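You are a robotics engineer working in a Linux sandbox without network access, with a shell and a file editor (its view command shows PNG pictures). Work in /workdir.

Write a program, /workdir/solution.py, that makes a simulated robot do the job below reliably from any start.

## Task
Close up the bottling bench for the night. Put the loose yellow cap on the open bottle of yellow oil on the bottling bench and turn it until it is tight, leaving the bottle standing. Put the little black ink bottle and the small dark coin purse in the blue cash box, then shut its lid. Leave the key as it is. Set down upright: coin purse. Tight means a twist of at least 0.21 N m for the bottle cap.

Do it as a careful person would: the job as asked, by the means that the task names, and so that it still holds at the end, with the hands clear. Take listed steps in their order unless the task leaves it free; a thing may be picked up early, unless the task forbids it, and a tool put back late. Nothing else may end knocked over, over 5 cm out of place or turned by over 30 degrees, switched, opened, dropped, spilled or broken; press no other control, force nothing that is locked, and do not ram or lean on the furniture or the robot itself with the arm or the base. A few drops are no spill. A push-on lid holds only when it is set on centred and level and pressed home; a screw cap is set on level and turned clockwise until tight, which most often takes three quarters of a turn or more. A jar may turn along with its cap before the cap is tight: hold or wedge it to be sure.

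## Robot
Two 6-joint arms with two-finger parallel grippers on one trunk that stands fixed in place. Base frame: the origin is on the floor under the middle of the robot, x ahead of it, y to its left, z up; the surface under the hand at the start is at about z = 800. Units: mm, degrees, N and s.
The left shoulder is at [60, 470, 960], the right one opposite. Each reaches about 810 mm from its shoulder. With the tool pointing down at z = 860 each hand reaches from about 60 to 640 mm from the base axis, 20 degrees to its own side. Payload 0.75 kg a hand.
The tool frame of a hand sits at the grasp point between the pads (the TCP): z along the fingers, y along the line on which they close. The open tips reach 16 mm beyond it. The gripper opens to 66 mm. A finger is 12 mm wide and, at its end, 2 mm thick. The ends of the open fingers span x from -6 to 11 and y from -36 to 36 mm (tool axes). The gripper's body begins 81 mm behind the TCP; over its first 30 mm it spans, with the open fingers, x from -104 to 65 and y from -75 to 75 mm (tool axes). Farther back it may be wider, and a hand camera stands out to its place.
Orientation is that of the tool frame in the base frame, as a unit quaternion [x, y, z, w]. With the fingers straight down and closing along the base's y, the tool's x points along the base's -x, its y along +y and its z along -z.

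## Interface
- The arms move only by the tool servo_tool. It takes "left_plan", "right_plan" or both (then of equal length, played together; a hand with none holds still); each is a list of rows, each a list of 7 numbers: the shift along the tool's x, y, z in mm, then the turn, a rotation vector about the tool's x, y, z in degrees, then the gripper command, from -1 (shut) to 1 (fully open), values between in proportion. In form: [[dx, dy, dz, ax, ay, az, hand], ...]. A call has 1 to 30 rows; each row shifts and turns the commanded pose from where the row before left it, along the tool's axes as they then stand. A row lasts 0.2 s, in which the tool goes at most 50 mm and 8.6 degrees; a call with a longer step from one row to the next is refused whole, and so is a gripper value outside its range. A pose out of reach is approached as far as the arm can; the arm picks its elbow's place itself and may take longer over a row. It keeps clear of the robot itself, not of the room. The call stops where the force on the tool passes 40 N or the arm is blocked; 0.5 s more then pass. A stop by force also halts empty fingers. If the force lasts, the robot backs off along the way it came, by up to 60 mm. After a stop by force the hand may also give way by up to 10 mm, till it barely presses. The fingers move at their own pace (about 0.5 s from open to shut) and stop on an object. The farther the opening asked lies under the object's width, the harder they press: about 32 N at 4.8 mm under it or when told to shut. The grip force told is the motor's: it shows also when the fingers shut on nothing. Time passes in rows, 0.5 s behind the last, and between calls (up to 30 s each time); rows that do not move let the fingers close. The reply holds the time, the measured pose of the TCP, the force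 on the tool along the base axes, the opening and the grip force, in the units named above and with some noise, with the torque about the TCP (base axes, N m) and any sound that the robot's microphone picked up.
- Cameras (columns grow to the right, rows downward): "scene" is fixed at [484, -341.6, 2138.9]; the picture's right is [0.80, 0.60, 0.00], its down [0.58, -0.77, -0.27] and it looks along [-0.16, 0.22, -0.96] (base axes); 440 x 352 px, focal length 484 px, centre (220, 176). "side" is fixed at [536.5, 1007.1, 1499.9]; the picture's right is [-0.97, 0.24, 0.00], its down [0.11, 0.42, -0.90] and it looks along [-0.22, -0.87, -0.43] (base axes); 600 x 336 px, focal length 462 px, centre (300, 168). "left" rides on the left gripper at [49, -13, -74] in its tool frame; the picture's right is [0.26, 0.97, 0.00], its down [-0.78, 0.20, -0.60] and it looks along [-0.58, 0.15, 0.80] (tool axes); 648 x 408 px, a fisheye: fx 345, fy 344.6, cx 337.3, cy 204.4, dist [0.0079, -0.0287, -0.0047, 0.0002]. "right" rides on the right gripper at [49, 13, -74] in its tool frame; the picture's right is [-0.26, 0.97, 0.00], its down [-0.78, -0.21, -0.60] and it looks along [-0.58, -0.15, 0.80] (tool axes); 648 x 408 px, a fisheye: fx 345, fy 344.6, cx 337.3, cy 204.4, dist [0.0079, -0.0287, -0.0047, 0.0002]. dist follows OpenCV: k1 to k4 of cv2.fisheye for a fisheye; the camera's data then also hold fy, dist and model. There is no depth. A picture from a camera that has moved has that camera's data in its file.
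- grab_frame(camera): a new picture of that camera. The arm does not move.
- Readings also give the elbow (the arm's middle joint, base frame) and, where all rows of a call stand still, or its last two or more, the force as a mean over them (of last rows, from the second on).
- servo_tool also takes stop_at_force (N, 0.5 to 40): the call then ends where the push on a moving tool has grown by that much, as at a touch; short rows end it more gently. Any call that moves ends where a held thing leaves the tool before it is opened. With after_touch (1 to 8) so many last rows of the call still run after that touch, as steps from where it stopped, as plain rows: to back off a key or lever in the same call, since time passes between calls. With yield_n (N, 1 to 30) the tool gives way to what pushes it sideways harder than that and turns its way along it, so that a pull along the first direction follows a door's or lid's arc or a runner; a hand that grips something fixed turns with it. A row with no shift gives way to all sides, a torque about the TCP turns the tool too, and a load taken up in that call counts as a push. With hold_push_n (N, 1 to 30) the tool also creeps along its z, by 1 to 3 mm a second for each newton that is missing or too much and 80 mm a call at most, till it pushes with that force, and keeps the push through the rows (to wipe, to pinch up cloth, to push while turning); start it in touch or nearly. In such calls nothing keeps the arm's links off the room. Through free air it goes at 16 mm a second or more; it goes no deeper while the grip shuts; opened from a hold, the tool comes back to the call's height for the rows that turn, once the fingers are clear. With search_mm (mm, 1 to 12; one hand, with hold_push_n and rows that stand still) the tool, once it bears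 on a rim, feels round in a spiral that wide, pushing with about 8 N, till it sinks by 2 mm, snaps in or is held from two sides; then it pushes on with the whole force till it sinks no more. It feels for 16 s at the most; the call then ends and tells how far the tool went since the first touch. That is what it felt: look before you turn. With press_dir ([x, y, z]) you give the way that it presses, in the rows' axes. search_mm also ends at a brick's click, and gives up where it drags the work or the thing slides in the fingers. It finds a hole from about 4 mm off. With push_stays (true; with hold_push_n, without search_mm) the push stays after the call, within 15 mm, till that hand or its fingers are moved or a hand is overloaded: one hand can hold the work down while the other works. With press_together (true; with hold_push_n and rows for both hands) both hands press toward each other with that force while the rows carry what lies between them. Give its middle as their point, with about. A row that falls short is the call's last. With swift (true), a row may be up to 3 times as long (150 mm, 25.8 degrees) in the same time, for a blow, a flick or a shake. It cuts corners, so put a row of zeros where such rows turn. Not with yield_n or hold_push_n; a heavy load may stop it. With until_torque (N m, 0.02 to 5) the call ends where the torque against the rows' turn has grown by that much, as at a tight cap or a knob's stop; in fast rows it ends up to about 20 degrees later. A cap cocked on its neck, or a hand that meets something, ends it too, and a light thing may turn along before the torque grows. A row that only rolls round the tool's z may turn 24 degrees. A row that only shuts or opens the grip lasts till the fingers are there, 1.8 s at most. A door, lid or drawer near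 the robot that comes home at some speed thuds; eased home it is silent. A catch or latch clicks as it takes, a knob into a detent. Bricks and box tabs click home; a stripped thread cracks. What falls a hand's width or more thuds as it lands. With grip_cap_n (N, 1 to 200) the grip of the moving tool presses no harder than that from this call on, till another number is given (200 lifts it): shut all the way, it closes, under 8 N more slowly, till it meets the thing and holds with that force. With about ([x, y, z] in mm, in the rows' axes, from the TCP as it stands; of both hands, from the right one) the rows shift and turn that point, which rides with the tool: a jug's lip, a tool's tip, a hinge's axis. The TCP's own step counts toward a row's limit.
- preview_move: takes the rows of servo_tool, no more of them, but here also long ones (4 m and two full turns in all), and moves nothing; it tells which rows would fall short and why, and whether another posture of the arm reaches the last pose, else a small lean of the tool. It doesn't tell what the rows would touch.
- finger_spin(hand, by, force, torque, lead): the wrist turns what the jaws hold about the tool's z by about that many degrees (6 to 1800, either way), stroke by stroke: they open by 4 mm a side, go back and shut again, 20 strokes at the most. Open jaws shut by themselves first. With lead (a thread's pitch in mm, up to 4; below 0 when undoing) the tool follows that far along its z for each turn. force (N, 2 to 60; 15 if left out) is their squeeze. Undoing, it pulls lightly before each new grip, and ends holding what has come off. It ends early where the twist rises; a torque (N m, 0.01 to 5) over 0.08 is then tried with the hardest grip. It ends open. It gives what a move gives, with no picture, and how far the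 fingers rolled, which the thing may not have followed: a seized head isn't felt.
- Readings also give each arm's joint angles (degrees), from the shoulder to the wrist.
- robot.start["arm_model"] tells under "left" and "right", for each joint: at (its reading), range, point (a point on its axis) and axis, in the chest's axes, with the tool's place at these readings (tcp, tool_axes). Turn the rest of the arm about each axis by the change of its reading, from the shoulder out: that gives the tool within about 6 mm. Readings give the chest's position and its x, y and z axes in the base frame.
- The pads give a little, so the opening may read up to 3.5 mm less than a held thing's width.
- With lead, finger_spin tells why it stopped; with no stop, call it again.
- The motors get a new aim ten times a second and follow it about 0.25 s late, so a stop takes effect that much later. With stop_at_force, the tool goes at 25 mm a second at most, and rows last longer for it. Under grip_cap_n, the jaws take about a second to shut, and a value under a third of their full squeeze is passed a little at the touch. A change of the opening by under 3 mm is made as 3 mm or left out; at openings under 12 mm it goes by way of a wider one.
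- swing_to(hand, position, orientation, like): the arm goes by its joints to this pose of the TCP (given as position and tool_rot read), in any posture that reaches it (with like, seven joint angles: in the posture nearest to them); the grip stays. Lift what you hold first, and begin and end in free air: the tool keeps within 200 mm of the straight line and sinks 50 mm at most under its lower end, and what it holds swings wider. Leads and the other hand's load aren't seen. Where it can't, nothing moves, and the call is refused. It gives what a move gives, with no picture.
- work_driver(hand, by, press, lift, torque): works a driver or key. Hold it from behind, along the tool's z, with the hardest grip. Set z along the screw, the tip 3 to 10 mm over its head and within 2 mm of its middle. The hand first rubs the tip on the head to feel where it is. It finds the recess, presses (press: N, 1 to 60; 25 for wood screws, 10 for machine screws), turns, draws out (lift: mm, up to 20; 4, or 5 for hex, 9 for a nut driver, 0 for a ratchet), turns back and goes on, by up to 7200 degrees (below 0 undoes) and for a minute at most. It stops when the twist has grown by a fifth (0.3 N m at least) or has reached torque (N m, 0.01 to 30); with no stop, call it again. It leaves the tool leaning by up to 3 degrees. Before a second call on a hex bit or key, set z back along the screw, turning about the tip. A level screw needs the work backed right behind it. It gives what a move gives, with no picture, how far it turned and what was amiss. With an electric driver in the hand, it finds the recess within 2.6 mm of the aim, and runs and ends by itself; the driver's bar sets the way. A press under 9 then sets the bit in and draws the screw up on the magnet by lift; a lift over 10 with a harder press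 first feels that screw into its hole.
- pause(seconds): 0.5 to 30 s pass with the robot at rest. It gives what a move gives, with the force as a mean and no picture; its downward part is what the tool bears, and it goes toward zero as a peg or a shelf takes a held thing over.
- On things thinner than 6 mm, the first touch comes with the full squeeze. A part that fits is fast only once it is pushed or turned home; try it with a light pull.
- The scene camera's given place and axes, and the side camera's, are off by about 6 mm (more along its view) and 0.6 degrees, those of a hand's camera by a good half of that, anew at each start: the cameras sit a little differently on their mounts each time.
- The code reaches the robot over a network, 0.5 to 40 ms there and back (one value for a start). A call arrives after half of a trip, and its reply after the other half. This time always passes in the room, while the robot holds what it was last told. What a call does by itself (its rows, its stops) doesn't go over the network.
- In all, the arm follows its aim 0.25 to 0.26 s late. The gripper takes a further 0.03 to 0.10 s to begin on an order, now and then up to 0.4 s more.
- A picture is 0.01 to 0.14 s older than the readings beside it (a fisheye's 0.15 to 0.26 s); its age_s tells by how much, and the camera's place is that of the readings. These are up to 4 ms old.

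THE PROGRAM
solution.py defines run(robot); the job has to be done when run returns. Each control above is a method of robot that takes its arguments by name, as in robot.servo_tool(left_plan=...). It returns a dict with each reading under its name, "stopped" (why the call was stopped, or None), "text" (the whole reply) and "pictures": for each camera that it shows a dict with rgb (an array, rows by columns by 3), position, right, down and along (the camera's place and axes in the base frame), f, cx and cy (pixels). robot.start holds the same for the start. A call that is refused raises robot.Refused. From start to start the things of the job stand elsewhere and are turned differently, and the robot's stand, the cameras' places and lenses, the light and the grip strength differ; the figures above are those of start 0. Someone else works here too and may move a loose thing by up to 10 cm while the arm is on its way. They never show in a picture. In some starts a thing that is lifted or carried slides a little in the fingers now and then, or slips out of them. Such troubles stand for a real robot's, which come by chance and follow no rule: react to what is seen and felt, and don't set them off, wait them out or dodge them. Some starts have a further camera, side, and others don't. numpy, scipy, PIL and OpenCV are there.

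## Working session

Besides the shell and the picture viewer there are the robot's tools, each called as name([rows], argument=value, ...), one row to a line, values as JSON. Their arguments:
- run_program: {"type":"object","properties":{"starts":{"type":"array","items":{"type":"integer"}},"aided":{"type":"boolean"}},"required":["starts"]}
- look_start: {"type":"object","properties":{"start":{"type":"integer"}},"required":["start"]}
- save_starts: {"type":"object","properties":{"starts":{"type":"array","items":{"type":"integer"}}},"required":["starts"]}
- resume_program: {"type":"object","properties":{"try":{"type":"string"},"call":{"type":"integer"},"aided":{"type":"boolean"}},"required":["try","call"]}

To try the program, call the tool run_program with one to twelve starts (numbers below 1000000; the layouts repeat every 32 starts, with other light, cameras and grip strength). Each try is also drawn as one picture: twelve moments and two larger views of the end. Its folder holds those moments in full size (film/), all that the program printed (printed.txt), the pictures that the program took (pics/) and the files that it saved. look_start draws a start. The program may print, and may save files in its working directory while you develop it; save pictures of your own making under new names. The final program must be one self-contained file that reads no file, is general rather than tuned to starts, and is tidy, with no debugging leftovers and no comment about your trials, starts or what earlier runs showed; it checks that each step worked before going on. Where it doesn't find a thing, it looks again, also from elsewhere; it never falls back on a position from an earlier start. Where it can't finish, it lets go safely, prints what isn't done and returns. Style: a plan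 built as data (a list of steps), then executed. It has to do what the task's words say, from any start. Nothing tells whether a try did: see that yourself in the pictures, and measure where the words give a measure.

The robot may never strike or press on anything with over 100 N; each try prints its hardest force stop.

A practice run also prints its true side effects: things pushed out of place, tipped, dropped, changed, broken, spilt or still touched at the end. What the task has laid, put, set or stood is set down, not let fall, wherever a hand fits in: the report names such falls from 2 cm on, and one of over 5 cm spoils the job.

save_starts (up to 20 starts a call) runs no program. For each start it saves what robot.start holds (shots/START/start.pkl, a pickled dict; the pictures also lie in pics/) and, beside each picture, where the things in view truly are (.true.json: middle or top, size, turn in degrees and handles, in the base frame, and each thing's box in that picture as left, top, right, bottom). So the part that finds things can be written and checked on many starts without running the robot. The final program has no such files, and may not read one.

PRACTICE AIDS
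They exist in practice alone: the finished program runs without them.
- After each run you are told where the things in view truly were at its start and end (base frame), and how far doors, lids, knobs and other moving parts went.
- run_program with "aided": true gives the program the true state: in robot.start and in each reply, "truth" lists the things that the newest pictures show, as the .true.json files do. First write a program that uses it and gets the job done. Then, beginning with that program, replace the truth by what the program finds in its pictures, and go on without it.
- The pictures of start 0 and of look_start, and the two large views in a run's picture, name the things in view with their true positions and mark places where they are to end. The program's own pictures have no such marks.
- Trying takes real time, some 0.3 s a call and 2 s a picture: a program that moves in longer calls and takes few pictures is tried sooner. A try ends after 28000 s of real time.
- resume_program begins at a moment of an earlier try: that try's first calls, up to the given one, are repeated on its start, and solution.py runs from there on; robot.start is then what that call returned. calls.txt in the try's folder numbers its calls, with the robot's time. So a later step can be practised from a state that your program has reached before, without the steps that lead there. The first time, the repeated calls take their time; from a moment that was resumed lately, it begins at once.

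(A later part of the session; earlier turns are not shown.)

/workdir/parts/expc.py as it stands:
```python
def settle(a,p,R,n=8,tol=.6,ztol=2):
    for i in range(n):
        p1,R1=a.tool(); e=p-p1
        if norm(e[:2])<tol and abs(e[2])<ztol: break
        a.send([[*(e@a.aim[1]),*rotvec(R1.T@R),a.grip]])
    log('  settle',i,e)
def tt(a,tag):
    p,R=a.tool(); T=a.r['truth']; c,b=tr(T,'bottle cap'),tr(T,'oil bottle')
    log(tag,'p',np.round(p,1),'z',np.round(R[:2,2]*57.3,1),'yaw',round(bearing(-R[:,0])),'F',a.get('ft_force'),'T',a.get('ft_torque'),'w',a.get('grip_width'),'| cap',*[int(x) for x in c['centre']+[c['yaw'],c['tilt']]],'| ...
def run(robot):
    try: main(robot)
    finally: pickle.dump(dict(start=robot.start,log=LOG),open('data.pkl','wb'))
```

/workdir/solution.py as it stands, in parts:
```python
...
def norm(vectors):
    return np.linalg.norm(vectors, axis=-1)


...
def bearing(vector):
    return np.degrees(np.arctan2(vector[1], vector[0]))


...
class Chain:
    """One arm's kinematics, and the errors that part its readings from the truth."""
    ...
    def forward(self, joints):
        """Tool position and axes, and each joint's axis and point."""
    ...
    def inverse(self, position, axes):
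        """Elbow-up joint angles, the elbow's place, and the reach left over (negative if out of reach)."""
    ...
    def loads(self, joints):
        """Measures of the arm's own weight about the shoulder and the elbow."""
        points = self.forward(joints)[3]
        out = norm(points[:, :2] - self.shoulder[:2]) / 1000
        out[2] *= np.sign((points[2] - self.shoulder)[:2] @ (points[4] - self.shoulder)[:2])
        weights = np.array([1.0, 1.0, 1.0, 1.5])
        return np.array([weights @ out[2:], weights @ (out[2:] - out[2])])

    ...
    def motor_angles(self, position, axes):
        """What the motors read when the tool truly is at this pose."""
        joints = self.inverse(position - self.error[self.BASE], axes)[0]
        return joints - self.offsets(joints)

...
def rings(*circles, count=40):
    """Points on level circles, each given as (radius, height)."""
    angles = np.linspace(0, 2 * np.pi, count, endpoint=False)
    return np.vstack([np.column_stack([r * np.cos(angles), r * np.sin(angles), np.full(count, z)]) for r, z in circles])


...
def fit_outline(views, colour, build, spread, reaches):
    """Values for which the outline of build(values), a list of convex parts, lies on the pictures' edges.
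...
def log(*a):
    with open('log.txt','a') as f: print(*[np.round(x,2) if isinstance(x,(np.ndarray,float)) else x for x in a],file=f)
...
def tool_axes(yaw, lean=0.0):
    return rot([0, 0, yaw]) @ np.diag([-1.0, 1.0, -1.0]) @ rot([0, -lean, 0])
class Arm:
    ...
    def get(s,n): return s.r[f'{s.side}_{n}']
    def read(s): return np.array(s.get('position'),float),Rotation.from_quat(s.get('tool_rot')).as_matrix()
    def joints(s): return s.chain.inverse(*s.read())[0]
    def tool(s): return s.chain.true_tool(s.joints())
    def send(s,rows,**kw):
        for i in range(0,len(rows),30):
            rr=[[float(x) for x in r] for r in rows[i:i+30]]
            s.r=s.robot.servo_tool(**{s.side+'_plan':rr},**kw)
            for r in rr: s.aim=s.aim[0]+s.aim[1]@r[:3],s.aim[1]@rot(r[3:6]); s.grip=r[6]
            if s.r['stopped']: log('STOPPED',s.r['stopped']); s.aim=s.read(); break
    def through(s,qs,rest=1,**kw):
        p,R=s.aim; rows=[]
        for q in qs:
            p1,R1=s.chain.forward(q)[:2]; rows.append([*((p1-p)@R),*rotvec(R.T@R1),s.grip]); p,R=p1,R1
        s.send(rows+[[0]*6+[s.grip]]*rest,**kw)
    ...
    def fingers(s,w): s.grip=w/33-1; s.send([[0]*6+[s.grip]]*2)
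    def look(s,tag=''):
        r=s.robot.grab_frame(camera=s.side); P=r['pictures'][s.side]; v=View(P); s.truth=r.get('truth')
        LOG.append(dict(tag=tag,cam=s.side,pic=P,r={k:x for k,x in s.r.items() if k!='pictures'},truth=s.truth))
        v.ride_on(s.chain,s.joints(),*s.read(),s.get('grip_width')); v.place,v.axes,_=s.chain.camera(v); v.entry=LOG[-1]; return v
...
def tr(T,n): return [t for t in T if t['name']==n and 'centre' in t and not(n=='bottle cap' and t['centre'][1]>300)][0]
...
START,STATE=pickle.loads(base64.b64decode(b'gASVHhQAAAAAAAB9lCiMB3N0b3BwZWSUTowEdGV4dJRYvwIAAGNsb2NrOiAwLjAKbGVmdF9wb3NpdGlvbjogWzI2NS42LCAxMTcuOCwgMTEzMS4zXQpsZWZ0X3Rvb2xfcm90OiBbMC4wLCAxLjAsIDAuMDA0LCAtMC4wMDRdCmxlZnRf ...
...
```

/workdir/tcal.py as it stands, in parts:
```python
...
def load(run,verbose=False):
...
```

```bash
cd /workdir && cat > tk.py <<'E'
from solution import *
rec=pickle.load(open('runs/009_start14/rec.pkl','rb')); C=Chain(START,'right')
E=[];T=[];W=[]
for r in rec:
    p,R,ax,pt=C.forward(r['q']); J=np.hstack([np.cross(ax,pt[4]-pt)/1000,ax]); J[:3,3:]=0; tau=J@r['W']; E.append(r['q']-r['aim']); T.append(tau); W.append(r['W'])
E=np.array(E);T=np.array(T);W=np.array(W)
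for j in range(6):
    A=np.c_[E[:,j],np.ones(len(E))]; x=np.linalg.lstsq(A,T[:,j],rcond=None)[0]; print(j,x.round(3),(T[:,j]-A@x).std().round(3),T[:,j].min().round(2),T[:,j].max().round(2))
for j in range(6):
    A=np.c_[W,np.ones(len(E))]; x=np.linalg.lstsq(A,E[:,j],rcond=None)[0]; print(j,x.round(3),(E[:,j]-A@x).std().round(3),E[:,j].std().round(3))
for r,e,t in list(zip(rec,E,T))[28:60]: print(r['tag'],e.round(2),t.round(2))
E
python3 tk.py
```

```text
0 [1.113 0.296] 0.266 -0.62 0.55
1 [2.211 0.266] 0.496 -1.82 3.18
2 [ 2.702 -0.814] 0.84 -1.81 2.45
3 [ 0.39  -0.283] 0.066 -0.13 0.13
4 [0.718 0.04 ] 0.234 -0.36 0.35
5 [0.1   0.007] 0.03 -0.07 0.06
0 [-0.028  0.065  0.001 -0.19   0.04  -0.817 -0.275] 0.126 0.16
1 [ 0.098  0.069 -0.142  0.25   0.417  0.98  -0.037] 0.185 0.659
2 [ 0.026 -0.038 -0.074 -0.42   0.152 -1.432  0.33 ] 0.222 0.396
3 [-0.001  0.016 -0.007  1.116  0.438  0.581  0.704] 0.115 0.167
4 [-0.024  0.046  0.     0.06   0.433  0.848 -0.062] 0.167 0.207
5 [-0.002  0.023 -0.009  0.157  0.034 -2.474 -0.142] 0.157 0.2
rand [-0.41 -0.23  0.83  0.64 -0.16 -0.21] [ 0.05  0.42  2.45 -0.   -0.27 -0.04]
rand [-0.31  0.61  0.72  0.58  0.34 -0.3 ] [ 0.55  1.83  1.86 -0.1   0.33  0.03]
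ramp [-0.33  0.5  -0.28  0.93  0.12 -0.46] [ 0.47  1.94 -0.17  0.06 -0.36 -0.01]
ramp [-0.37  0.26 -0.06  0.67 -0.21 -0.61] [-0.25  0.75 -0.75  0.05 -0.2  -0.05]
ramp [-0.54  0.13 -0.29  0.68 -0.02 -0.18] [-0.31  0.71 -1.2  -0.08 -0.25 -0.07]
ramp [-0.28 -0.14  0.03  0.59 -0.23  0.09] [ 0.19  0.07 -1.22 -0.11 -0.18  0.01]
ramp [-0.31 -0.34  0.01  0.47 -0.27 -0.07] [-0.12 -0.27 -1.46 -0.08 -0.18 -0.03]
ramp [-0.46 -0.46 -0.27  0.6  -0.08 -0.21] [-0.29 -0.97 -0.87 -0.13 -0.3  -0.04]
ramp [-0.27 -0.39 -0.31  0.47 -0.01 -0.13] [-0.62 -0.87 -0.66 -0.   -0.34 -0.03]
ramp [-0.22 -0.58 -0.13  0.47 -0.3  -0.19] [-0.29 -1.72 -1.53 -0.09 -0.23 -0.04]
ramp [-0.22 -0.23 -0.12  0.48 -0.   -0.17] [-0.39 -1.36  0.36 -0.01 -0.29 -0.06]
ramp [-0.39 -0.29 -0.29  0.62  0.01 -0.46] [-0.26 -1.31 -1.32 -0.09 -0.29 -0.02]
ramp [-0.37 -0.45 -0.19  0.66 -0.12 -0.43] [-0.24 -1.4  -1.53 -0.11 -0.16 -0.01]
ramp [-0.17 -0.23  0.04  0.86  0.03 -0.23] [ 0.08 -1.09 -1.05  0.05  0.28  0.  ]
ramp [0.   0.01 0.2  0.59 0.23 0.04] [-0.18 -0.44  1.28  0.13 -0.15  0.02]
ramp [-0.09  0.2   0.37  0.71 -0.21 -0.04] [ 0.26  0.69 -0.09  0.12 -0.07  0.  ]
ramp [-0.16  0.36  0.5   0.78  0.12 -0.12] [ 0.04  0.68  2.24  0.07 -0.28  0.  ]
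ramp [-0.13  0.57  0.47  0.77  0.24  0.02] [0.45 0.75 1.46 0.13 0.2  0.01]
ramp [-0.11  0.76  0.63  0.83 -0.08  0.03] [ 0.24  2.74  0.36  0.08  0.32 -0.  ]
ramp [-0.05  0.95  0.9   0.74 -0.1   0.19] [-0.04  2.53  1.48  0.03  0.31  0.03]
ramp [-0.02  1.16  0.72  0.74  0.17  0.22] [0.22 2.73 1.54 0.11 0.25 0.03]
ramp [-0.12  0.82  0.93  0.84 -0.03  0.22] [0.4  2.75 1.09 0.08 0.33 0.01]
ramp [-0.07  1.07  0.67  0.93  0.13  0.26] [0.28 2.9  1.71 0.1  0.25 0.04]
ramp [-0.04  1.03  0.9   0.69  0.17  0.3 ] [0.42 2.19 1.74 0.12 0.32 0.03]
ramp [-0.11  0.96  0.92  0.68 -0.08 -0.03] [-0.27  2.29  1.29  0.11  0.35 -0.03]
ramp [-0.19  1.07  0.75  0.79  0.12 -0.12] [ 0.26  2.53  1.5   0.07 -0.01  0.01]
ramp [-0.17  0.97  0.72  0.51  0.24 -0.13] [ 0.51  2.28  0.86 -0.05  0.34  0.05]
ramp [-0.35  0.98  0.83  0.84  0.21 -0.18] [0.25 2.71 2.1  0.05 0.2  0.02]
ramp [-0.16  0.87  0.9   0.86 -0.04 -0.01] [0.39 2.16 1.16 0.1  0.31 0.05]
ramp [-0.22  0.92  0.95  0.76  0.05 -0.08] [0.2  2.3  1.69 0.1  0.33 0.02]
ramp [-0.38  0.83  0.92  1.02 -0.19 -0.14] [0.3  2.24 0.64 0.06 0.33 0.03]
ramp [-0.28  0.85  0.97  0.87 -0.3   0.06] [0.21 2.56 0.6  0.1  0.34 0.04]
```

```bash
cd /workdir && cat >> parts/expc.py <<'E'
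CAP=rings((15.5,-7),(15.6,7))
def capfit(a,c0,tag,re=(6,3,1.5,1)):
    v=a.look(tag); c0=np.array(c0,float)
    x,s=fit_outline([v],'yellow',lambda x:[c0+x[:3]+CAP],[10,10,3],re); p,R=a.tool(); log('  capfit',c0+x,s,'in tool',(c0+x-p)@R); return c0+x
def pushq(a,F):
    p,R,ax,pt=a.chain.forward(a.joints()); tau=np.cross(ax,p-pt)[:,2]/1000*-F
    return tau*np.array([0,1/2.4,1/2.8,0,0,0])
def jsettle(a,p,R,n=8,tol=.5,ztol=1.5):
    q=a.chain.motor_angles(np.array(p,float),R); c=a.chain.inverse(*a.aim)[0]
    for i in range(n):
        e=p-a.tool()[0]
        if norm(e[:2])<tol and abs(e[2])<ztol: break
        c=c+q-a.joints(); a.through([c])
    log('  jsettle',i,e)
E
cat > parts/exp4.py <<'E'
def main(robot):
    a=Arm(robot,'right',START); a.chain.error=STATE[0]; a.grip=-1
    a.send([[0,0,-5,0,0,0,-1]]*2+[[0]*6+[-1]]); tt(a,'unload')
    a.fingers(46); tt(a,'open'); a.send([[0,0,-10,0,0,0,a.grip]]); a.aim=a.read()
    a.send([[0,0,0,0,0,-20,a.grip]]*15); tt(a,'back')
    for j in range(2):
        c=capfit(a,np.array(tr(a.r['truth'],'bottle cap')['centre'])+[-2.3,4.5,0],'above'); R=tool_axes(bearing(-a.tool()[1][:,0]))
        jsettle(a,c+[0,0,10],R); c=capfit(a,c,'at'); jsettle(a,c+[0,0,10],R); tt(a,'set')
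        a.fingers(0); tt(a,'shut'); capfit(a,c,'shut')
        q=a.chain.inverse(*a.aim)[0]; d=pushq(a,(15,22)[j]); log(d)
        pickle.dump((a.chain.error,a.aim),open(f'state{j}.pkl','wb'))
        for k in (1,2,3): a.through([q+d*k/3]); tt(a,'push')
        e6=np.eye(6)[5]
        for k in range(10):
            a.through([q+d+e6*(30*k+6*m) for m in range(1,6)]); tt(a,'turn')
            if abs(a.get('ft_torque')[2])>.4 or tr(a.r['truth'],'oil bottle')['tilt']>3: break
        a.look('end'); q=q+e6*30*(k+1)
        a.through([q+d/2,q]); tt(a,'unload'); a.fingers(46); tt(a,'open')
        a.send([[0,0,-10,0,0,0,a.grip]]+[[0,0,0,0,0,-15,a.grip]]*(2*k+2)); tt(a,'back')
E
cat parts/{p0_head,p1_kin,p2_view,p3_map,p4a,p5x,res,expc,exp4}.py > solution.py
```

```text
(no output)
```

resume_program(try="006_start14", call=102, aided=true)

```text
start 14: the program crashed; ended at 223 s after 55 calls; force stops 1, the hardest at 40 N; side effects: oil/cap is still touched; picture: runs/010_start14/film.png
truly, at the start (base frame, mm): oil bottle middle [378.0, -183.0, 912.0], turned -94.0 degrees; coin purse middle [307.0, 230.0, 832.0], turned -96.0 degrees; cash box top [416.0, 22.0, 804.0], turned 172.0 degrees; ink bottle middle [500.0, 230.0, 824.0], turned -90.0 degrees; cash box lid middle [405.0, -64.0, 945.0], turned to 76.0 degrees (shut 0.0, open 105.0); cash box key middle [424.0, 110.0, 830.0], turned to 90.0 degrees (shut 0.0, open 90.0); cash box middle [416.0, 21.0, 829.0], turned 172.0 degrees; lid middle [500.0, 230.0, 845.0], turned -90.0 degrees; bottle cap middle [420.0, -300.0, 807.0], turned -90.0 degrees
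truly, at the end (base frame, mm): oil bottle middle [385.0, -175.0, 912.0], turned -151.0 degrees; coin purse middle [307.0, 230.0, 832.0], turned -96.0 degrees; cash box top [416.0, 22.0, 804.0], turned 172.0 degrees; ink bottle middle [500.0, 230.0, 824.0], turned -90.0 degrees; cash box lid middle [405.0, -64.0, 945.0], turned to 76.0 degrees (shut 0.0, open 105.0); bottle cap middle [384.0, -175.0, 1020.0], turned -121.0 degrees; cash box middle [416.0, 21.0, 829.0], turned 172.0 degrees; index card middle [620.0, -130.0, 800.0], turned -81.0 degrees; plus key middle [592.0, -6.0, 817.0], slid to -0.0 (shut 0.0, open 2.0); cash box key middle [424.0, 110.0, 830.0], turned to 90.0 degrees (shut 0.0, open 90.0); equals key middle [592.0, 18.0, 817.0], slid to -0.0 (shut 0.0, open 2.0); minus key middle [615.0, -6.0, 817.0], slid to -0.0 (shut 0.0, open 2.0); 0 key middle [592.0, 42.0, 817.0], slid to -0.0 (shut 0.0, open 2.0); 3 key middle [615.0, 18.0, 817.0], slid to -0.0 (shut 0.0, open 2.0); sponge middle [630.0, -350.0, 816.0]; times key middle [639.0, -6.0, 817.0], slid to -0.0 (shut 0.0, open 2.0)
truly, parts that move: cash box lid turns from 0 (shut) to 105 (open) degrees: 76 at the start, 76 to 76 on the way, 76 at the end; cash box key turns from 0 (shut) to 90 (open) degrees: 90 at the start, 90 to 90 on the way, 90 at the end; plus key slides from 0 (shut) to 2 (open) mm: -0 at the start, -0 to -0 on the way, -0 at the end; equals key slides from 0 (shut) to 2 (open) mm: -0 at the start, -0 to -0 on the way, -0 at the end; minus key slides from 0 (shut) to 2 (open) mm: -0 at the start, -0 to -0 on the way, -0 at the end; 0 key slides from 0 (shut) to 2 (open) mm: -0 at the start, -0 to -0 on the way, -0 at the end; 3 key slides from 0 (shut) to 2 (open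) mm: -0 at the start, -0 to -0 on the way, -0 at the end; times key slides from 0 (shut) to 2 (open) mm: -0 at the start, -0 to -0 on the way, -0 at the end
Traceback (most recent call last):
  File "solution.py", line 605, in run
    try: main(robot)
         ~~~~^^^^^^^
  File "solution.py", line 635, in main
    a.through([q+d+e6*(30*k+6*m) for m in range(1,6)]); tt(a,'turn')
    ~~~~~~~~~^^^^^^^^^^^^^^^^^^^^^^^^^^^^^^^^^^^^^^^^^
  File "solution.py", line 578, in through
    s.send(rows+[[0]*6+[s.grip]]*rest,**kw)
    ~~~~~~^^^^^^^^^^^^^^^^^^^^^^^^^^^^^^^^^
  File "solution.py", line 571, in send
    s.r=s.robot.servo_tool(**{s.side+'_plan':rr},**kw)
        ~~~~~~~~~~~~~~~~~~^^^^^^^^^^^^^^^^^^^^^^^^^^^^
Refused: row 1 steps farther than a row can; nothing moved
```

```bash
cd /workdir && cat $(ls -d runs/*|tail -1)/log.txt
```

```text
unload p [ 379.1 -179.2 1034.7] z [0.4 0.8] yaw -132 F [-11.7, -8.6, -5.5] T [0.4, -0.34, 0.05] w 29.5 | cap 380 -187 1024 178 3 | bot 383 -181 -147 3
open p [ 380.  -180.4 1034.5] z [0.4 0.9] yaw -132 F [-7.5, -5.7, -2.3] T [0.09, -0.29, 0.02] w 45.6 | cap 386 -177 1023 178 0 | bot 386 -177 -147 0
back p [ 378.8 -179.7 1042.5] z [0.2 0.4] yaw 167 F [-4.2, -3.0, -0.1] T [-0.16, 0.06, -0.02] w 45.6 | cap 384 -178 1024 179 1 | bot 385 -177 -146 1
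  capfit [ 371.47 -168.55 1024.31] 1.0 in tool [-9.65 -9.03 18.21]
  jsettle 7 [-1.52 -1.06 -1.44]
  capfit [ 382.55 -169.9  1023.62] 0.98 in tool [ 9.86 -1.07  9.94]
  jsettle 5 [ 0.13 -0.37 -0.09]
set p [ 382.4 -169.5 1033.7] z [-0.1 -0.3] yaw 167 F [-8.1, -10.1, -3.7] T [-0.12, -0.06, 0.04] w 45.6 | cap 386 -175 1023 179 0 | bot 386 -175 -146 0
shut p [ 382.4 -169.2 1033.6] z [-0.2 -0.3] yaw 167 F [-12.7, -12.5, -1.5] T [0.1, -0.29, 0.04] w 30.2 | cap 386 -175 1023 179 0 | bot 386 -175 -146 0
  capfit [ 382.99 -169.39 1023.85] 1.0 in tool [ 0.62 -0.03  9.77]
[-0.    2.76  1.62  0.    0.    0.  ]
push p [ 382.8 -169.  1033.6] z [ 0.  -0.2] yaw 167 F [5.5, 3.5, 16.5] T [-0.32, 0.48, 0.02] w 30.2 | cap 386 -175 1023 179 0 | bot 386 -175 -146 0
push p [ 382.7 -169.1 1033.5] z [-0.1 -0.2] yaw 167 F [-2.2, -2.8, 18.8] T [-0.18, 0.05, 0.0] w 30.2 | cap 386 -175 1023 179 0 | bot 386 -175 -146 0
push p [ 382.6 -169.6 1033.3] z [-0.2 -0.3] yaw 167 F [-3.3, -4.3, 24.2] T [0.16, -0.18, -0.01] w 30.2 | cap 386 -175 1023 179 0 | bot 386 -175 -146 0
turn p [ 382.9 -169.5 1033.1] z [-0.1 -0.3] yaw 137 F [-3.3, -5.0, 23.3] T [0.19, -0.14, 0.09] w 30.2 | cap 386 -175 1023 149 0 | bot 386 -175 -146 0
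turn p [ 383.1 -169.4 1032.8] z [-0.1 -0.2] yaw 107 F [-2.9, -4.7, 23.4] T [0.08, 0.26, 0.07] w 30.2 | cap 386 -175 1023 119 0 | bot 386 -175 -146 0
turn p [ 383.1 -169.6 1032.4] z [-0.  -0.3] yaw 77 F [-3.3, -4.2, 23.1] T [0.04, 0.32, 0.09] w 30.2 | cap 386 -175 1022 89 0 | bot 386 -175 -147 0
turn p [ 383.3 -169.7 1032. ] z [-0.  -0.3] yaw 47 F [-3.4, -3.9, 24.1] T [0.22, -0.14, 0.08] w 30.2 | cap 386 -175 1022 59 0 | bot 386 -175 -147 0
turn p [ 383.6 -170.1 1031.5] z [-0.1 -0.3] yaw 17 F [-5.2, -7.7, 20.7] T [0.19, -0.23, 0.06] w 30.2 | cap 386 -175 1022 29 0 | bot 386 -175 -147 0
turn p [ 383.7 -170.1 1031.1] z [-0.1 -0.3] yaw -13 F [6.7, 4.8, 31.7] T [-0.1, 0.43, 0.06] w 30.2 | cap 386 -175 1021 -2 0 | bot 386 -175 -147 0
turn p [ 383.5 -169.9 1030.8] z [-0.2 -0.4] yaw -43 F [-0.8, -2.3, 26.3] T [-0.02, 0.19, 0.09] w 30.0 | cap 386 -175 1021 -32 0 | bot 386 -175 -147 0
turn p [ 383.4 -170.1 1030.4] z [-0.3 -0.5] yaw -73 F [0.6, -0.2, 24.6] T [0.13, 0.08, 0.03] w 30.0 | cap 386 -175 1021 -62 0 | bot 386 -175 -147 0
turn p [ 383.1 -170.1 1030.2] z [-0.5 -0.5] yaw -103 F [-1.2, -3.5, 23.2] T [0.16, 0.03, 0.09] w 30.0 | cap 386 -175 1020 -93 0 | bot 386 -175 -147 0
turn p [ 382.2 -169.1 1029.8] z [-0.6 -0.3] yaw -130 F [2.3, 1.4, 27.4] T [-0.05, 0.12, 0.2] w 30.0 | cap 385 -174 1020 -121 0 | bot 385 -174 -150 0
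unload p [ 382.3 -168.8 1030. ] z [-0.7 -0.1] yaw -131 F [-7.6, -6.1, 0.3] T [-0.1, 0.15, 0.0] w 30.0 | cap 385 -174 1020 -121 0 | bot 385 -174 -151 0
open p [ 382.8 -168.4 1029.8] z [-0.7 -0.1] yaw -131 F [-5.2, -3.5, -2.9] T [-0.25, 0.2, -0.01] w 46.1 | cap 385 -174 1020 -121 0 | bot 385 -174 -151 0
back p [ 383.2 -168.  1040.7] z [-0.5  0.1] yaw 169 F [-3.5, -1.7, 0.1] T [-0.24, 0.14, -0.02] w 46.1 | cap 385 -174 1020 -121 0 | bot 385 -174 -151 0
  capfit [ 381.9  -168.4  1020.35] 0.98 in tool [-1.02  0.62 20.33]
  jsettle 5 [ 0.18 -0.37 -0.79]
  capfit [ 382.07 -168.49 1020.99] 0.98 in tool [ 0.46  0.38 10.15]
  jsettle 4 [0.24 0.43 0.06]
set p [ 381.8 -168.9 1030.9] z [-0.1 -0. ] yaw 169 F [10.7, 10.2, 2.4] T [-0.08, -0.08, -0.03] w 46.1 | cap 385 -174 1020 -121 0 | bot 385 -174 -151 0
shut p [ 381.7 -168.9 1030.9] z [-0.1 -0. ] yaw 169 F [10.4, 9.3, 2.5] T [-0.01, -0.15, 0.01] w 30.0 | cap 385 -175 1020 -121 0 | bot 385 -175 -151 0
  capfit [ 381.71 -169.33 1020.39] 1.0 in tool [ 0.07  0.4  10.54]
[-0.    4.04  2.38  0.    0.   -0.  ]
push p [ 381.4 -169.4 1030.8] z [-0.1 -0.1] yaw 169 F [12.1, 10.8, 14.1] T [-0.09, 0.27, 0.0] w 30.0 | cap 384 -175 1020 -121 0 | bot 385 -175 -151 0
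push p [ 381.3 -169.8 1031. ] z [-0.2 -0.1] yaw 169 F [10.0, 9.4, 23.2] T [0.11, -0.18, 0.05] w 30.0 | cap 384 -175 1020 -121 0 | bot 384 -175 -151 0
STOPPED stopped in row 2 (right hand): the force on the tool passed its limit at 40 N (the readings are from after the stop); the commanded pose is now the measured one
push p [ 381.3 -169.9 1030.9] z [-0.1 -0. ] yaw 169 F [-2.2, -1.5, 0.5] T [0.16, -0.05, -0.01] w 30.0 | cap 384 -175 1020 -121 0 | bot 385 -175 -151 0 stops so far: 1, the hardest at 40 N stopped in row 2 (right hand): the force on the tool passed its limit at 40 N (the readings are from after the stop); the commanded pose is now the measured one
```

```bash
cd /workdir && tail -7 runs/010_start14/calls.txt; cat > mkres.py <<'E'
import sys,pickle,base64
st=pickle.load(open(sys.argv[1]+'/data.pkl','rb'))['start']; st={k:v for k,v in st.items() if k!='pictures'}
S=pickle.load(open(sys.argv[2],'rb'))
print("import base64\nSTART,STATE=pickle.loads(base64.b64decode(%r))"%base64.b64encode(pickle.dumps((st,S))))
E
python3 mkres.py runs/005_start14 runs/010_start14/state1.pkl > parts/res.py
cat > parts/exp4.py <<'E'
def main(robot):
    a=Arm(robot,'right',START); a.chain.error,a.aim=STATE; a.grip=-1; a.look('0'); e6=np.eye(6)[5]; c=[382,-169,1020.5]
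    for F in (5,10,15):
        q=a.chain.inverse(*a.aim)[0]; d=pushq(a,F); log(F,d)
        a.through([q+d/2,q+d]); tt(a,'push')
        for k in range(9):
            a.through([q+d+e6*3*(k+1)]); tt(a,'turn')
            if abs(a.get('ft_torque')[2])>.5 or tr(a.r['truth'],'oil bottle')['tilt']>3: break
        q=q+e6*3*(k+1)
        a.through([q+d/2,q]); tt(a,'unload'); a.fingers(46)
        R=tool_axes(bearing(-a.tool()[1][:,0])); c=capfit(a,c,'at'); jsettle(a,c+[0,0,10],R); a.fingers(0); tt(a,'shut')
E
cat parts/{p0_head,p1_kin,p2_view,p3_map,p4a,p5x,res,expc,exp4}.py > solution.py
```

```text
150 217.5 s servo_tool
151 218.4 s servo_tool
152 219.6 s servo_tool
153 219.6 s grab_frame
154 220.6 s servo_tool
155 221.5 s servo_tool
156 222.5 s servo_tool
```

resume_program(try="010_start14", call=152, aided=true)

```text
start 14: the program ran to its end; ended at 271 s after 56 calls; force stops 0; side effects: oil/cap is still touched; picture: runs/011_start14/film.png
truly, at the start (base frame, mm): oil bottle middle [378.0, -183.0, 912.0], turned -94.0 degrees; coin purse middle [307.0, 230.0, 832.0], turned -96.0 degrees; cash box top [416.0, 22.0, 804.0], turned 172.0 degrees; ink bottle middle [500.0, 230.0, 824.0], turned -90.0 degrees; cash box lid middle [405.0, -64.0, 945.0], turned to 76.0 degrees (shut 0.0, open 105.0); cash box key middle [424.0, 110.0, 830.0], turned to 90.0 degrees (shut 0.0, open 90.0); cash box middle [416.0, 21.0, 829.0], turned 172.0 degrees; lid middle [500.0, 230.0, 845.0], turned -90.0 degrees; bottle cap middle [420.0, -300.0, 807.0], turned -90.0 degrees
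truly, at the end (base frame, mm): oil bottle middle [378.0, -179.0, 912.0], turned 140.0 degrees; coin purse middle [307.0, 230.0, 832.0], turned -96.0 degrees; cash box top [416.0, 22.0, 804.0], turned 172.0 degrees; ink bottle middle [500.0, 230.0, 824.0], turned -90.0 degrees; cash box lid middle [405.0, -64.0, 945.0], turned to 76.0 degrees (shut 0.0, open 105.0); bottle cap middle [378.0, -179.0, 1020.0], turned 162.0 degrees; cash box middle [416.0, 21.0, 829.0], turned 172.0 degrees; index card middle [620.0, -130.0, 800.0], turned -81.0 degrees; plus key middle [592.0, -6.0, 817.0], slid to -0.0 (shut 0.0, open 2.0); cash box key middle [424.0, 110.0, 830.0], turned to 90.0 degrees (shut 0.0, open 90.0); equals key middle [592.0, 18.0, 817.0], slid to -0.0 (shut 0.0, open 2.0); minus key middle [615.0, -6.0, 817.0], slid to -0.0 (shut 0.0, open 2.0); sponge middle [630.0, -350.0, 816.0]; 0 key middle [592.0, 42.0, 817.0], slid to -0.0 (shut 0.0, open 2.0); 3 key middle [615.0, 18.0, 817.0], slid to -0.0 (shut 0.0, open 2.0); times key middle [639.0, -6.0, 817.0], slid to -0.0 (shut 0.0, open 2.0)
truly, parts that move: cash box lid turns from 0 (shut) to 105 (open) degrees: 76 at the start, 76 to 76 on the way, 76 at the end; cash box key turns from 0 (shut) to 90 (open) degrees: 90 at the start, 90 to 90 on the way, 90 at the end; plus key slides from 0 (shut) to 2 (open) mm: -0 at the start, -0 to -0 on the way, -0 at the end; equals key slides from 0 (shut) to 2 (open) mm: -0 at the start, -0 to -0 on the way, -0 at the end; minus key slides from 0 (shut) to 2 (open) mm: -0 at the start, -0 to -0 on the way, -0 at the end; 0 key slides from 0 (shut) to 2 (open) mm: -0 at the start, -0 to -0 on the way, -0 at the end; 3 key slides from 0 (shut) to 2 (open) mm: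 -0 at the start, -0 to -0 on the way, -0 at the end; times key slides from 0 (shut) to 2 (open) mm: -0 at the start, -0 to -0 on the way, -0 at the end
```

```bash
cd /workdir && cat $(ls -d runs/*|tail -1)/log.txt
```

```text
5 [-0.    0.92  0.54  0.    0.   -0.  ]
push p [ 381.5 -169.7 1030.9] z [-0.2 -0. ] yaw 169 F [5.5, 5.7, 5.6] T [0.11, -0.11, 0.0] w 30.0 | cap 384 -175 1020 -121 0 | bot 385 -175 -151 0
turn p [ 381.6 -170.2 1030.7] z [-0.2 -0.2] yaw 166 F [0.7, 0.7, 2.2] T [0.27, -0.29, 0.08] w 30.0 | cap 384 -176 1020 -124 0 | bot 384 -176 -153 0
turn p [ 381.3 -170.  1030.8] z [-0.3 -0.1] yaw 163 F [9.5, 7.9, 9.9] T [-0.3, 0.09, 0.17] w 30.0 | cap 384 -175 1020 -127 0 | bot 384 -175 -156 0
turn p [ 381.4 -169.8 1030.7] z [-0.2 -0. ] yaw 160 F [5.9, 5.8, 8.7] T [-0.08, 0.22, 0.07] w 30.0 | cap 384 -175 1020 -130 0 | bot 384 -175 -159 0
turn p [ 381.3 -170.1 1030.7] z [-0.2 -0. ] yaw 157 F [1.5, -0.4, 4.2] T [0.23, -0.23, 0.13] w 30.0 | cap 384 -175 1020 -133 0 | bot 384 -175 -162 0
turn p [ 380.9 -169.7 1030.8] z [-0.2  0.1] yaw 154 F [10.7, 9.3, 12.4] T [-0.31, 0.2, 0.11] w 30.0 | cap 384 -175 1020 -136 0 | bot 384 -175 -165 0
turn p [ 381.2 -170.2 1030.8] z [-0.1 -0. ] yaw 151 F [2.1, 2.5, 5.4] T [0.27, -0.09, 0.13] w 30.0 | cap 384 -176 1020 -139 0 | bot 384 -176 -168 0
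turn p [ 380.7 -170.3 1030.8] z [-0.2 -0.2] yaw 148 F [1.2, 0.8, 2.9] T [0.27, -0.24, 0.09] w 30.0 | cap 384 -176 1020 -142 0 | bot 384 -176 -171 0
turn p [ 380.7 -169.9 1030.8] z [-0.1 -0. ] yaw 145 F [0.6, 0.1, 2.8] T [0.33, -0.08, 0.09] w 30.0 | cap 384 -175 1020 -145 0 | bot 384 -175 -174 0
turn p [ 380.5 -170.1 1030.8] z [-0.2 -0.1] yaw 142 F [-1.3, -0.5, 2.4] T [0.3, -0.28, 0.11] w 30.0 | cap 383 -175 1020 -148 0 | bot 383 -175 -177 0
unload p [ 380.5 -170.1 1030.9] z [-0.3 -0. ] yaw 142 F [-2.5, -0.7, -0.5] T [-0.05, -0.16, 0.0] w 30.0 | cap 383 -175 1020 -148 0 | bot 383 -176 -177 0
  capfit [ 380.18 -169.84 1020.03] 0.99 in tool [-0.93  0.07 11.14]
  jsettle 4 [-0.15  0.03  0.69]
shut p [ 380.1 -170.4 1029.4] z [-0.2 -0.1] yaw 141 F [2.0, 3.4, 1.0] T [0.27, -0.41, -0.02] w 30.0 | cap 383 -176 1020 -148 0 | bot 383 -176 -177 0
10 [-0.    1.83  1.08  0.    0.   -0.  ]
push p [ 379.6 -170.7 1029.1] z [-0. -0.] yaw 141 F [13.0, 10.2, 17.1] T [0.01, 0.21, 0.02] w 30.0 | cap 383 -176 1020 -148 0 | bot 383 -176 -177 0
turn p [ 380.  -171.2 1029.2] z [ 0.1 -0.1] yaw 139 F [5.4, 3.7, 10.0] T [0.23, -0.27, 0.07] w 30.0 | cap 383 -177 1020 -151 0 | bot 383 -177 180 0
turn p [ 379.6 -171.7 1029.3] z [ 0.  -0.2] yaw 136 F [3.4, 3.0, 8.7] T [0.19, -0.3, 0.06] w 30.0 | cap 383 -177 1020 -154 0 | bot 383 -177 177 0
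turn p [ 378.9 -171.8 1029.3] z [-0.1 -0.1] yaw 133 F [7.9, 8.1, 16.7] T [-0.16, 0.11, 0.15] w 30.0 | cap 382 -177 1020 -156 0 | bot 382 -177 175 0
turn p [ 378.6 -171.8 1029.2] z [ 0.  -0.2] yaw 130 F [5.2, 5.1, 13.3] T [0.35, -0.14, 0.2] w 30.0 | cap 382 -177 1020 -159 0 | bot 382 -177 173 0
turn p [ 378.1 -172.3 1029.2] z [-0.1 -0.2] yaw 127 F [-3.7, -4.4, 3.0] T [0.45, -0.18, 0.11] w 30.0 | cap 381 -178 1020 -163 0 | bot 381 -178 170 0
turn p [ 377.7 -172.  1029.3] z [-0.2 -0.1] yaw 124 F [3.6, 3.2, 12.2] T [-0.06, -0.19, 0.16] w 30.0 | cap 381 -177 1020 -165 0 | bot 381 -177 168 0
turn p [ 377.7 -172.  1029.3] z [-0.2 -0.1] yaw 121 F [6.0, 5.2, 12.9] T [-0.15, 0.08, 0.12] w 30.0 | cap 381 -177 1020 -168 0 | bot 381 -177 165 0
turn p [ 377.7 -172.  1029.3] z [-0.2 -0.2] yaw 118 F [5.5, 4.5, 13.3] T [-0.16, 0.15, 0.16] w 30.0 | cap 381 -177 1020 -171 0 | bot 381 -177 163 0
turn p [ 377.6 -172.  1029.2] z [-0.2 -0.3] yaw 115 F [-0.8, -1.1, 7.6] T [0.32, -0.15, 0.16] w 30.0 | cap 381 -177 1020 -174 0 | bot 381 -177 160 0
unload p [ 377.6 -172.  1029.4] z [-0.2 -0.1] yaw 115 F [1.8, 0.3, -0.4] T [-0.06, 0.2, 0.02] w 30.0 | cap 381 -178 1020 -175 0 | bot 380 -178 159 0
  capfit [ 377.16 -171.91 1020.19] 0.98 in tool [-0.44  0.35  9.16]
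  jsettle 6 [-0.13  0.4   0.14]
shut p [ 377.4 -172.5 1029.8] z [0. 0.] yaw 114 F [12.3, 9.8, 2.4] T [-0.07, -0.02, 0.04] w 30.0 | cap 380 -178 1020 -175 0 | bot 380 -178 159 0
15 [-0.    2.72  1.62  0.    0.   -0.  ]
push p [ 376.  -173.7 1029.5] z [0.2 0.1] yaw 114 F [11.6, 10.9, 27.7] T [-0.15, 0.06, -0.02] w 30.0 | cap 379 -179 1020 -175 0 | bot 380 -178 159 0
turn p [ 376.1 -174.4 1030. ] z [-0. -0.] yaw 112 F [4.5, 3.8, 19.8] T [0.26, -0.11, 0.1] w 30.0 | cap 379 -179 1020 -177 0 | bot 380 -179 157 0
turn p [ 376.5 -174.9 1029.8] z [0. 0.] yaw 109 F [11.3, 9.6, 27.4] T [-0.05, 0.28, 0.11] w 30.0 | cap 379 -180 1020 -180 0 | bot 380 -180 154 0
turn p [ 376.7 -175.6 1029.6] z [ 0. -0.] yaw 106 F [11.3, 7.1, 26.1] T [0.22, 0.1, 0.19] w 30.0 | cap 380 -181 1020 177 0 | bot 380 -181 151 0
turn p [ 376.4 -176.  1029.6] z [-0.1 -0.2] yaw 103 F [4.4, 2.1, 20.6] T [0.3, -0.12, 0.13] w 30.0 | cap 379 -181 1020 175 0 | bot 379 -181 148 0
turn p [ 375.9 -175.9 1029.4] z [-0.3 -0.2] yaw 100 F [3.3, 1.1, 20.9] T [0.28, -0.27, 0.2] w 30.0 | cap 378 -181 1020 172 0 | bot 378 -181 146 0
turn p [ 375.2 -175.8 1029.6] z [-0.2 -0.5] yaw 97 F [2.2, 0.3, 19.5] T [0.29, -0.05, 0.19] w 29.8 | cap 378 -181 1020 170 0 | bot 378 -181 144 0
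turn p [ 374.7 -175.3 1029.5] z [-0.3 -0.3] yaw 94 F [6.4, 4.5, 24.7] T [-0.2, 0.09, 0.21] w 29.8 | cap 377 -180 1020 168 0 | bot 377 -180 142 0
turn p [ 374.7 -175.1 1029. ] z [-0.2 -0.2] yaw 92 F [-0.8, -0.7, 20.4] T [0.21, -0.24, 0.26] w 29.8 | cap 377 -180 1020 165 0 | bot 377 -180 142 0
turn p [ 374.6 -175.2 1028.9] z [-0.2 -0.2] yaw 88 F [-2.3, -3.0, 17.7] T [0.18, -0.34, 0.26] w 29.8 | cap 377 -180 1020 162 0 | bot 377 -180 141 0
unload p [ 375.  -174.6 1032.6] z [-0.  -0.1] yaw 87 F [-10.6, -11.1, -11.4] T [0.11, -0.36, 0.06] w 29.5 | cap 378 -180 1023 162 0 | bot 378 -180 140 0
  capfit [ 375.04 -173.71 1020.23] 1.0 in tool [-0.74  0.01 12.54]
  jsettle 3 [-0.1  -0.18 -0.73]
shut p [ 375.1 -173.5 1031. ] z [0.1 0.3] yaw 87 F [-0.6, -1.4, 0.5] T [0.13, -0.31, 0.01] w 29.8 | cap 378 -179 1020 162 0 | bot 378 -179 140 0
```

```bash
cd /workdir && cat >> parts/expc.py <<'E'
def forceq(a,F):
    p,R,ax,pt=a.chain.forward(a.joints()); tau=np.cross(ax,pt[4]-pt)@np.array(F,float)/1000
    return -tau*np.array([1/2.5,1/2.3,1/3.2,0,0,0])
E
cat > parts/exp4.py <<'E'
def main(robot):
    a=Arm(robot,'right',START); a.chain.error,a.aim=STATE; a.grip=-1; a.look('0'); e6=np.eye(6)[5]; c=[382,-169,1020.5]
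    q=a.chain.inverse(*a.aim)[0]; log('aim-q',q-a.joints())
    for F in (10,20):
        q=q+forceq(a,[0,0,F]-np.array(a.get('ft_force'))); a.through([q]); tt(a,'push')
        for k in range(20):
            q=q+e6*3+.25*forceq(a,[0,0,F]-np.array(a.get('ft_force')))
            a.through([q]); tt(a,'turn'); log('     aim-q',q-a.joints())
            if abs(a.get('ft_torque')[2])>.7 or tr(a.r['truth'],'oil bottle')['tilt']>3: break
E
cat parts/{p0_head,p1_kin,p2_view,p3_map,p4a,p5x,res,expc,exp4}.py > solution.py
```

```text
(no output)
```

resume_program(try="010_start14", call=152, aided=true)

```text
start 14: the program ran to its end; ended at 259 s after 43 calls; force stops 0; side effects: oil/cap is still touched; picture: runs/012_start14/film.png
truly, at the start (base frame, mm): oil bottle middle [378.0, -183.0, 912.0], turned -94.0 degrees; coin purse middle [307.0, 230.0, 832.0], turned -96.0 degrees; cash box top [416.0, 22.0, 804.0], turned 172.0 degrees; ink bottle middle [500.0, 230.0, 824.0], turned -90.0 degrees; cash box lid middle [405.0, -64.0, 945.0], turned to 76.0 degrees (shut 0.0, open 105.0); cash box key middle [424.0, 110.0, 830.0], turned to 90.0 degrees (shut 0.0, open 90.0); cash box middle [416.0, 21.0, 829.0], turned 172.0 degrees; lid middle [500.0, 230.0, 845.0], turned -90.0 degrees; bottle cap middle [420.0, -300.0, 807.0], turned -90.0 degrees
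truly, at the end (base frame, mm): oil bottle middle [386.0, -176.0, 912.0], turned 108.0 degrees; coin purse middle [307.0, 230.0, 832.0], turned -96.0 degrees; cash box top [416.0, 22.0, 804.0], turned 172.0 degrees; ink bottle middle [500.0, 230.0, 824.0], turned -90.0 degrees; cash box lid middle [405.0, -64.0, 945.0], turned to 76.0 degrees (shut 0.0, open 105.0); bottle cap middle [386.0, -176.0, 1020.0], turned 127.0 degrees; cash box middle [416.0, 21.0, 829.0], turned 172.0 degrees; index card middle [620.0, -130.0, 800.0], turned -81.0 degrees; plus key middle [592.0, -6.0, 817.0], slid to -0.0 (shut 0.0, open 2.0); cash box key middle [424.0, 110.0, 830.0], turned to 90.0 degrees (shut 0.0, open 90.0); equals key middle [592.0, 18.0, 817.0], slid to -0.0 (shut 0.0, open 2.0); minus key middle [615.0, -6.0, 817.0], slid to -0.0 (shut 0.0, open 2.0); 0 key middle [592.0, 42.0, 817.0], slid to -0.0 (shut 0.0, open 2.0); 3 key middle [615.0, 18.0, 817.0], slid to -0.0 (shut 0.0, open 2.0); sponge middle [630.0, -350.0, 816.0]; times key middle [639.0, -6.0, 817.0], slid to -0.0 (shut 0.0, open 2.0)
truly, parts that move: cash box lid turns from 0 (shut) to 105 (open) degrees: 76 at the start, 76 to 76 on the way, 76 at the end; cash box key turns from 0 (shut) to 90 (open) degrees: 90 at the start, 90 to 90 on the way, 90 at the end; plus key slides from 0 (shut) to 2 (open) mm: -0 at the start, -0 to -0 on the way, -0 at the end; equals key slides from 0 (shut) to 2 (open) mm: -0 at the start, -0 to -0 on the way, -0 at the end; minus key slides from 0 (shut) to 2 (open) mm: -0 at the start, -0 to -0 on the way, -0 at the end; 0 key slides from 0 (shut) to 2 (open) mm: -0 at the start, -0 to -0 on the way, -0 at the end; 3 key slides from 0 (shut) to 2 (open) mm: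 -0 at the start, -0 to -0 on the way, -0 at the end; times key slides from 0 (shut) to 2 (open) mm: -0 at the start, -0 to -0 on the way, -0 at the end
```

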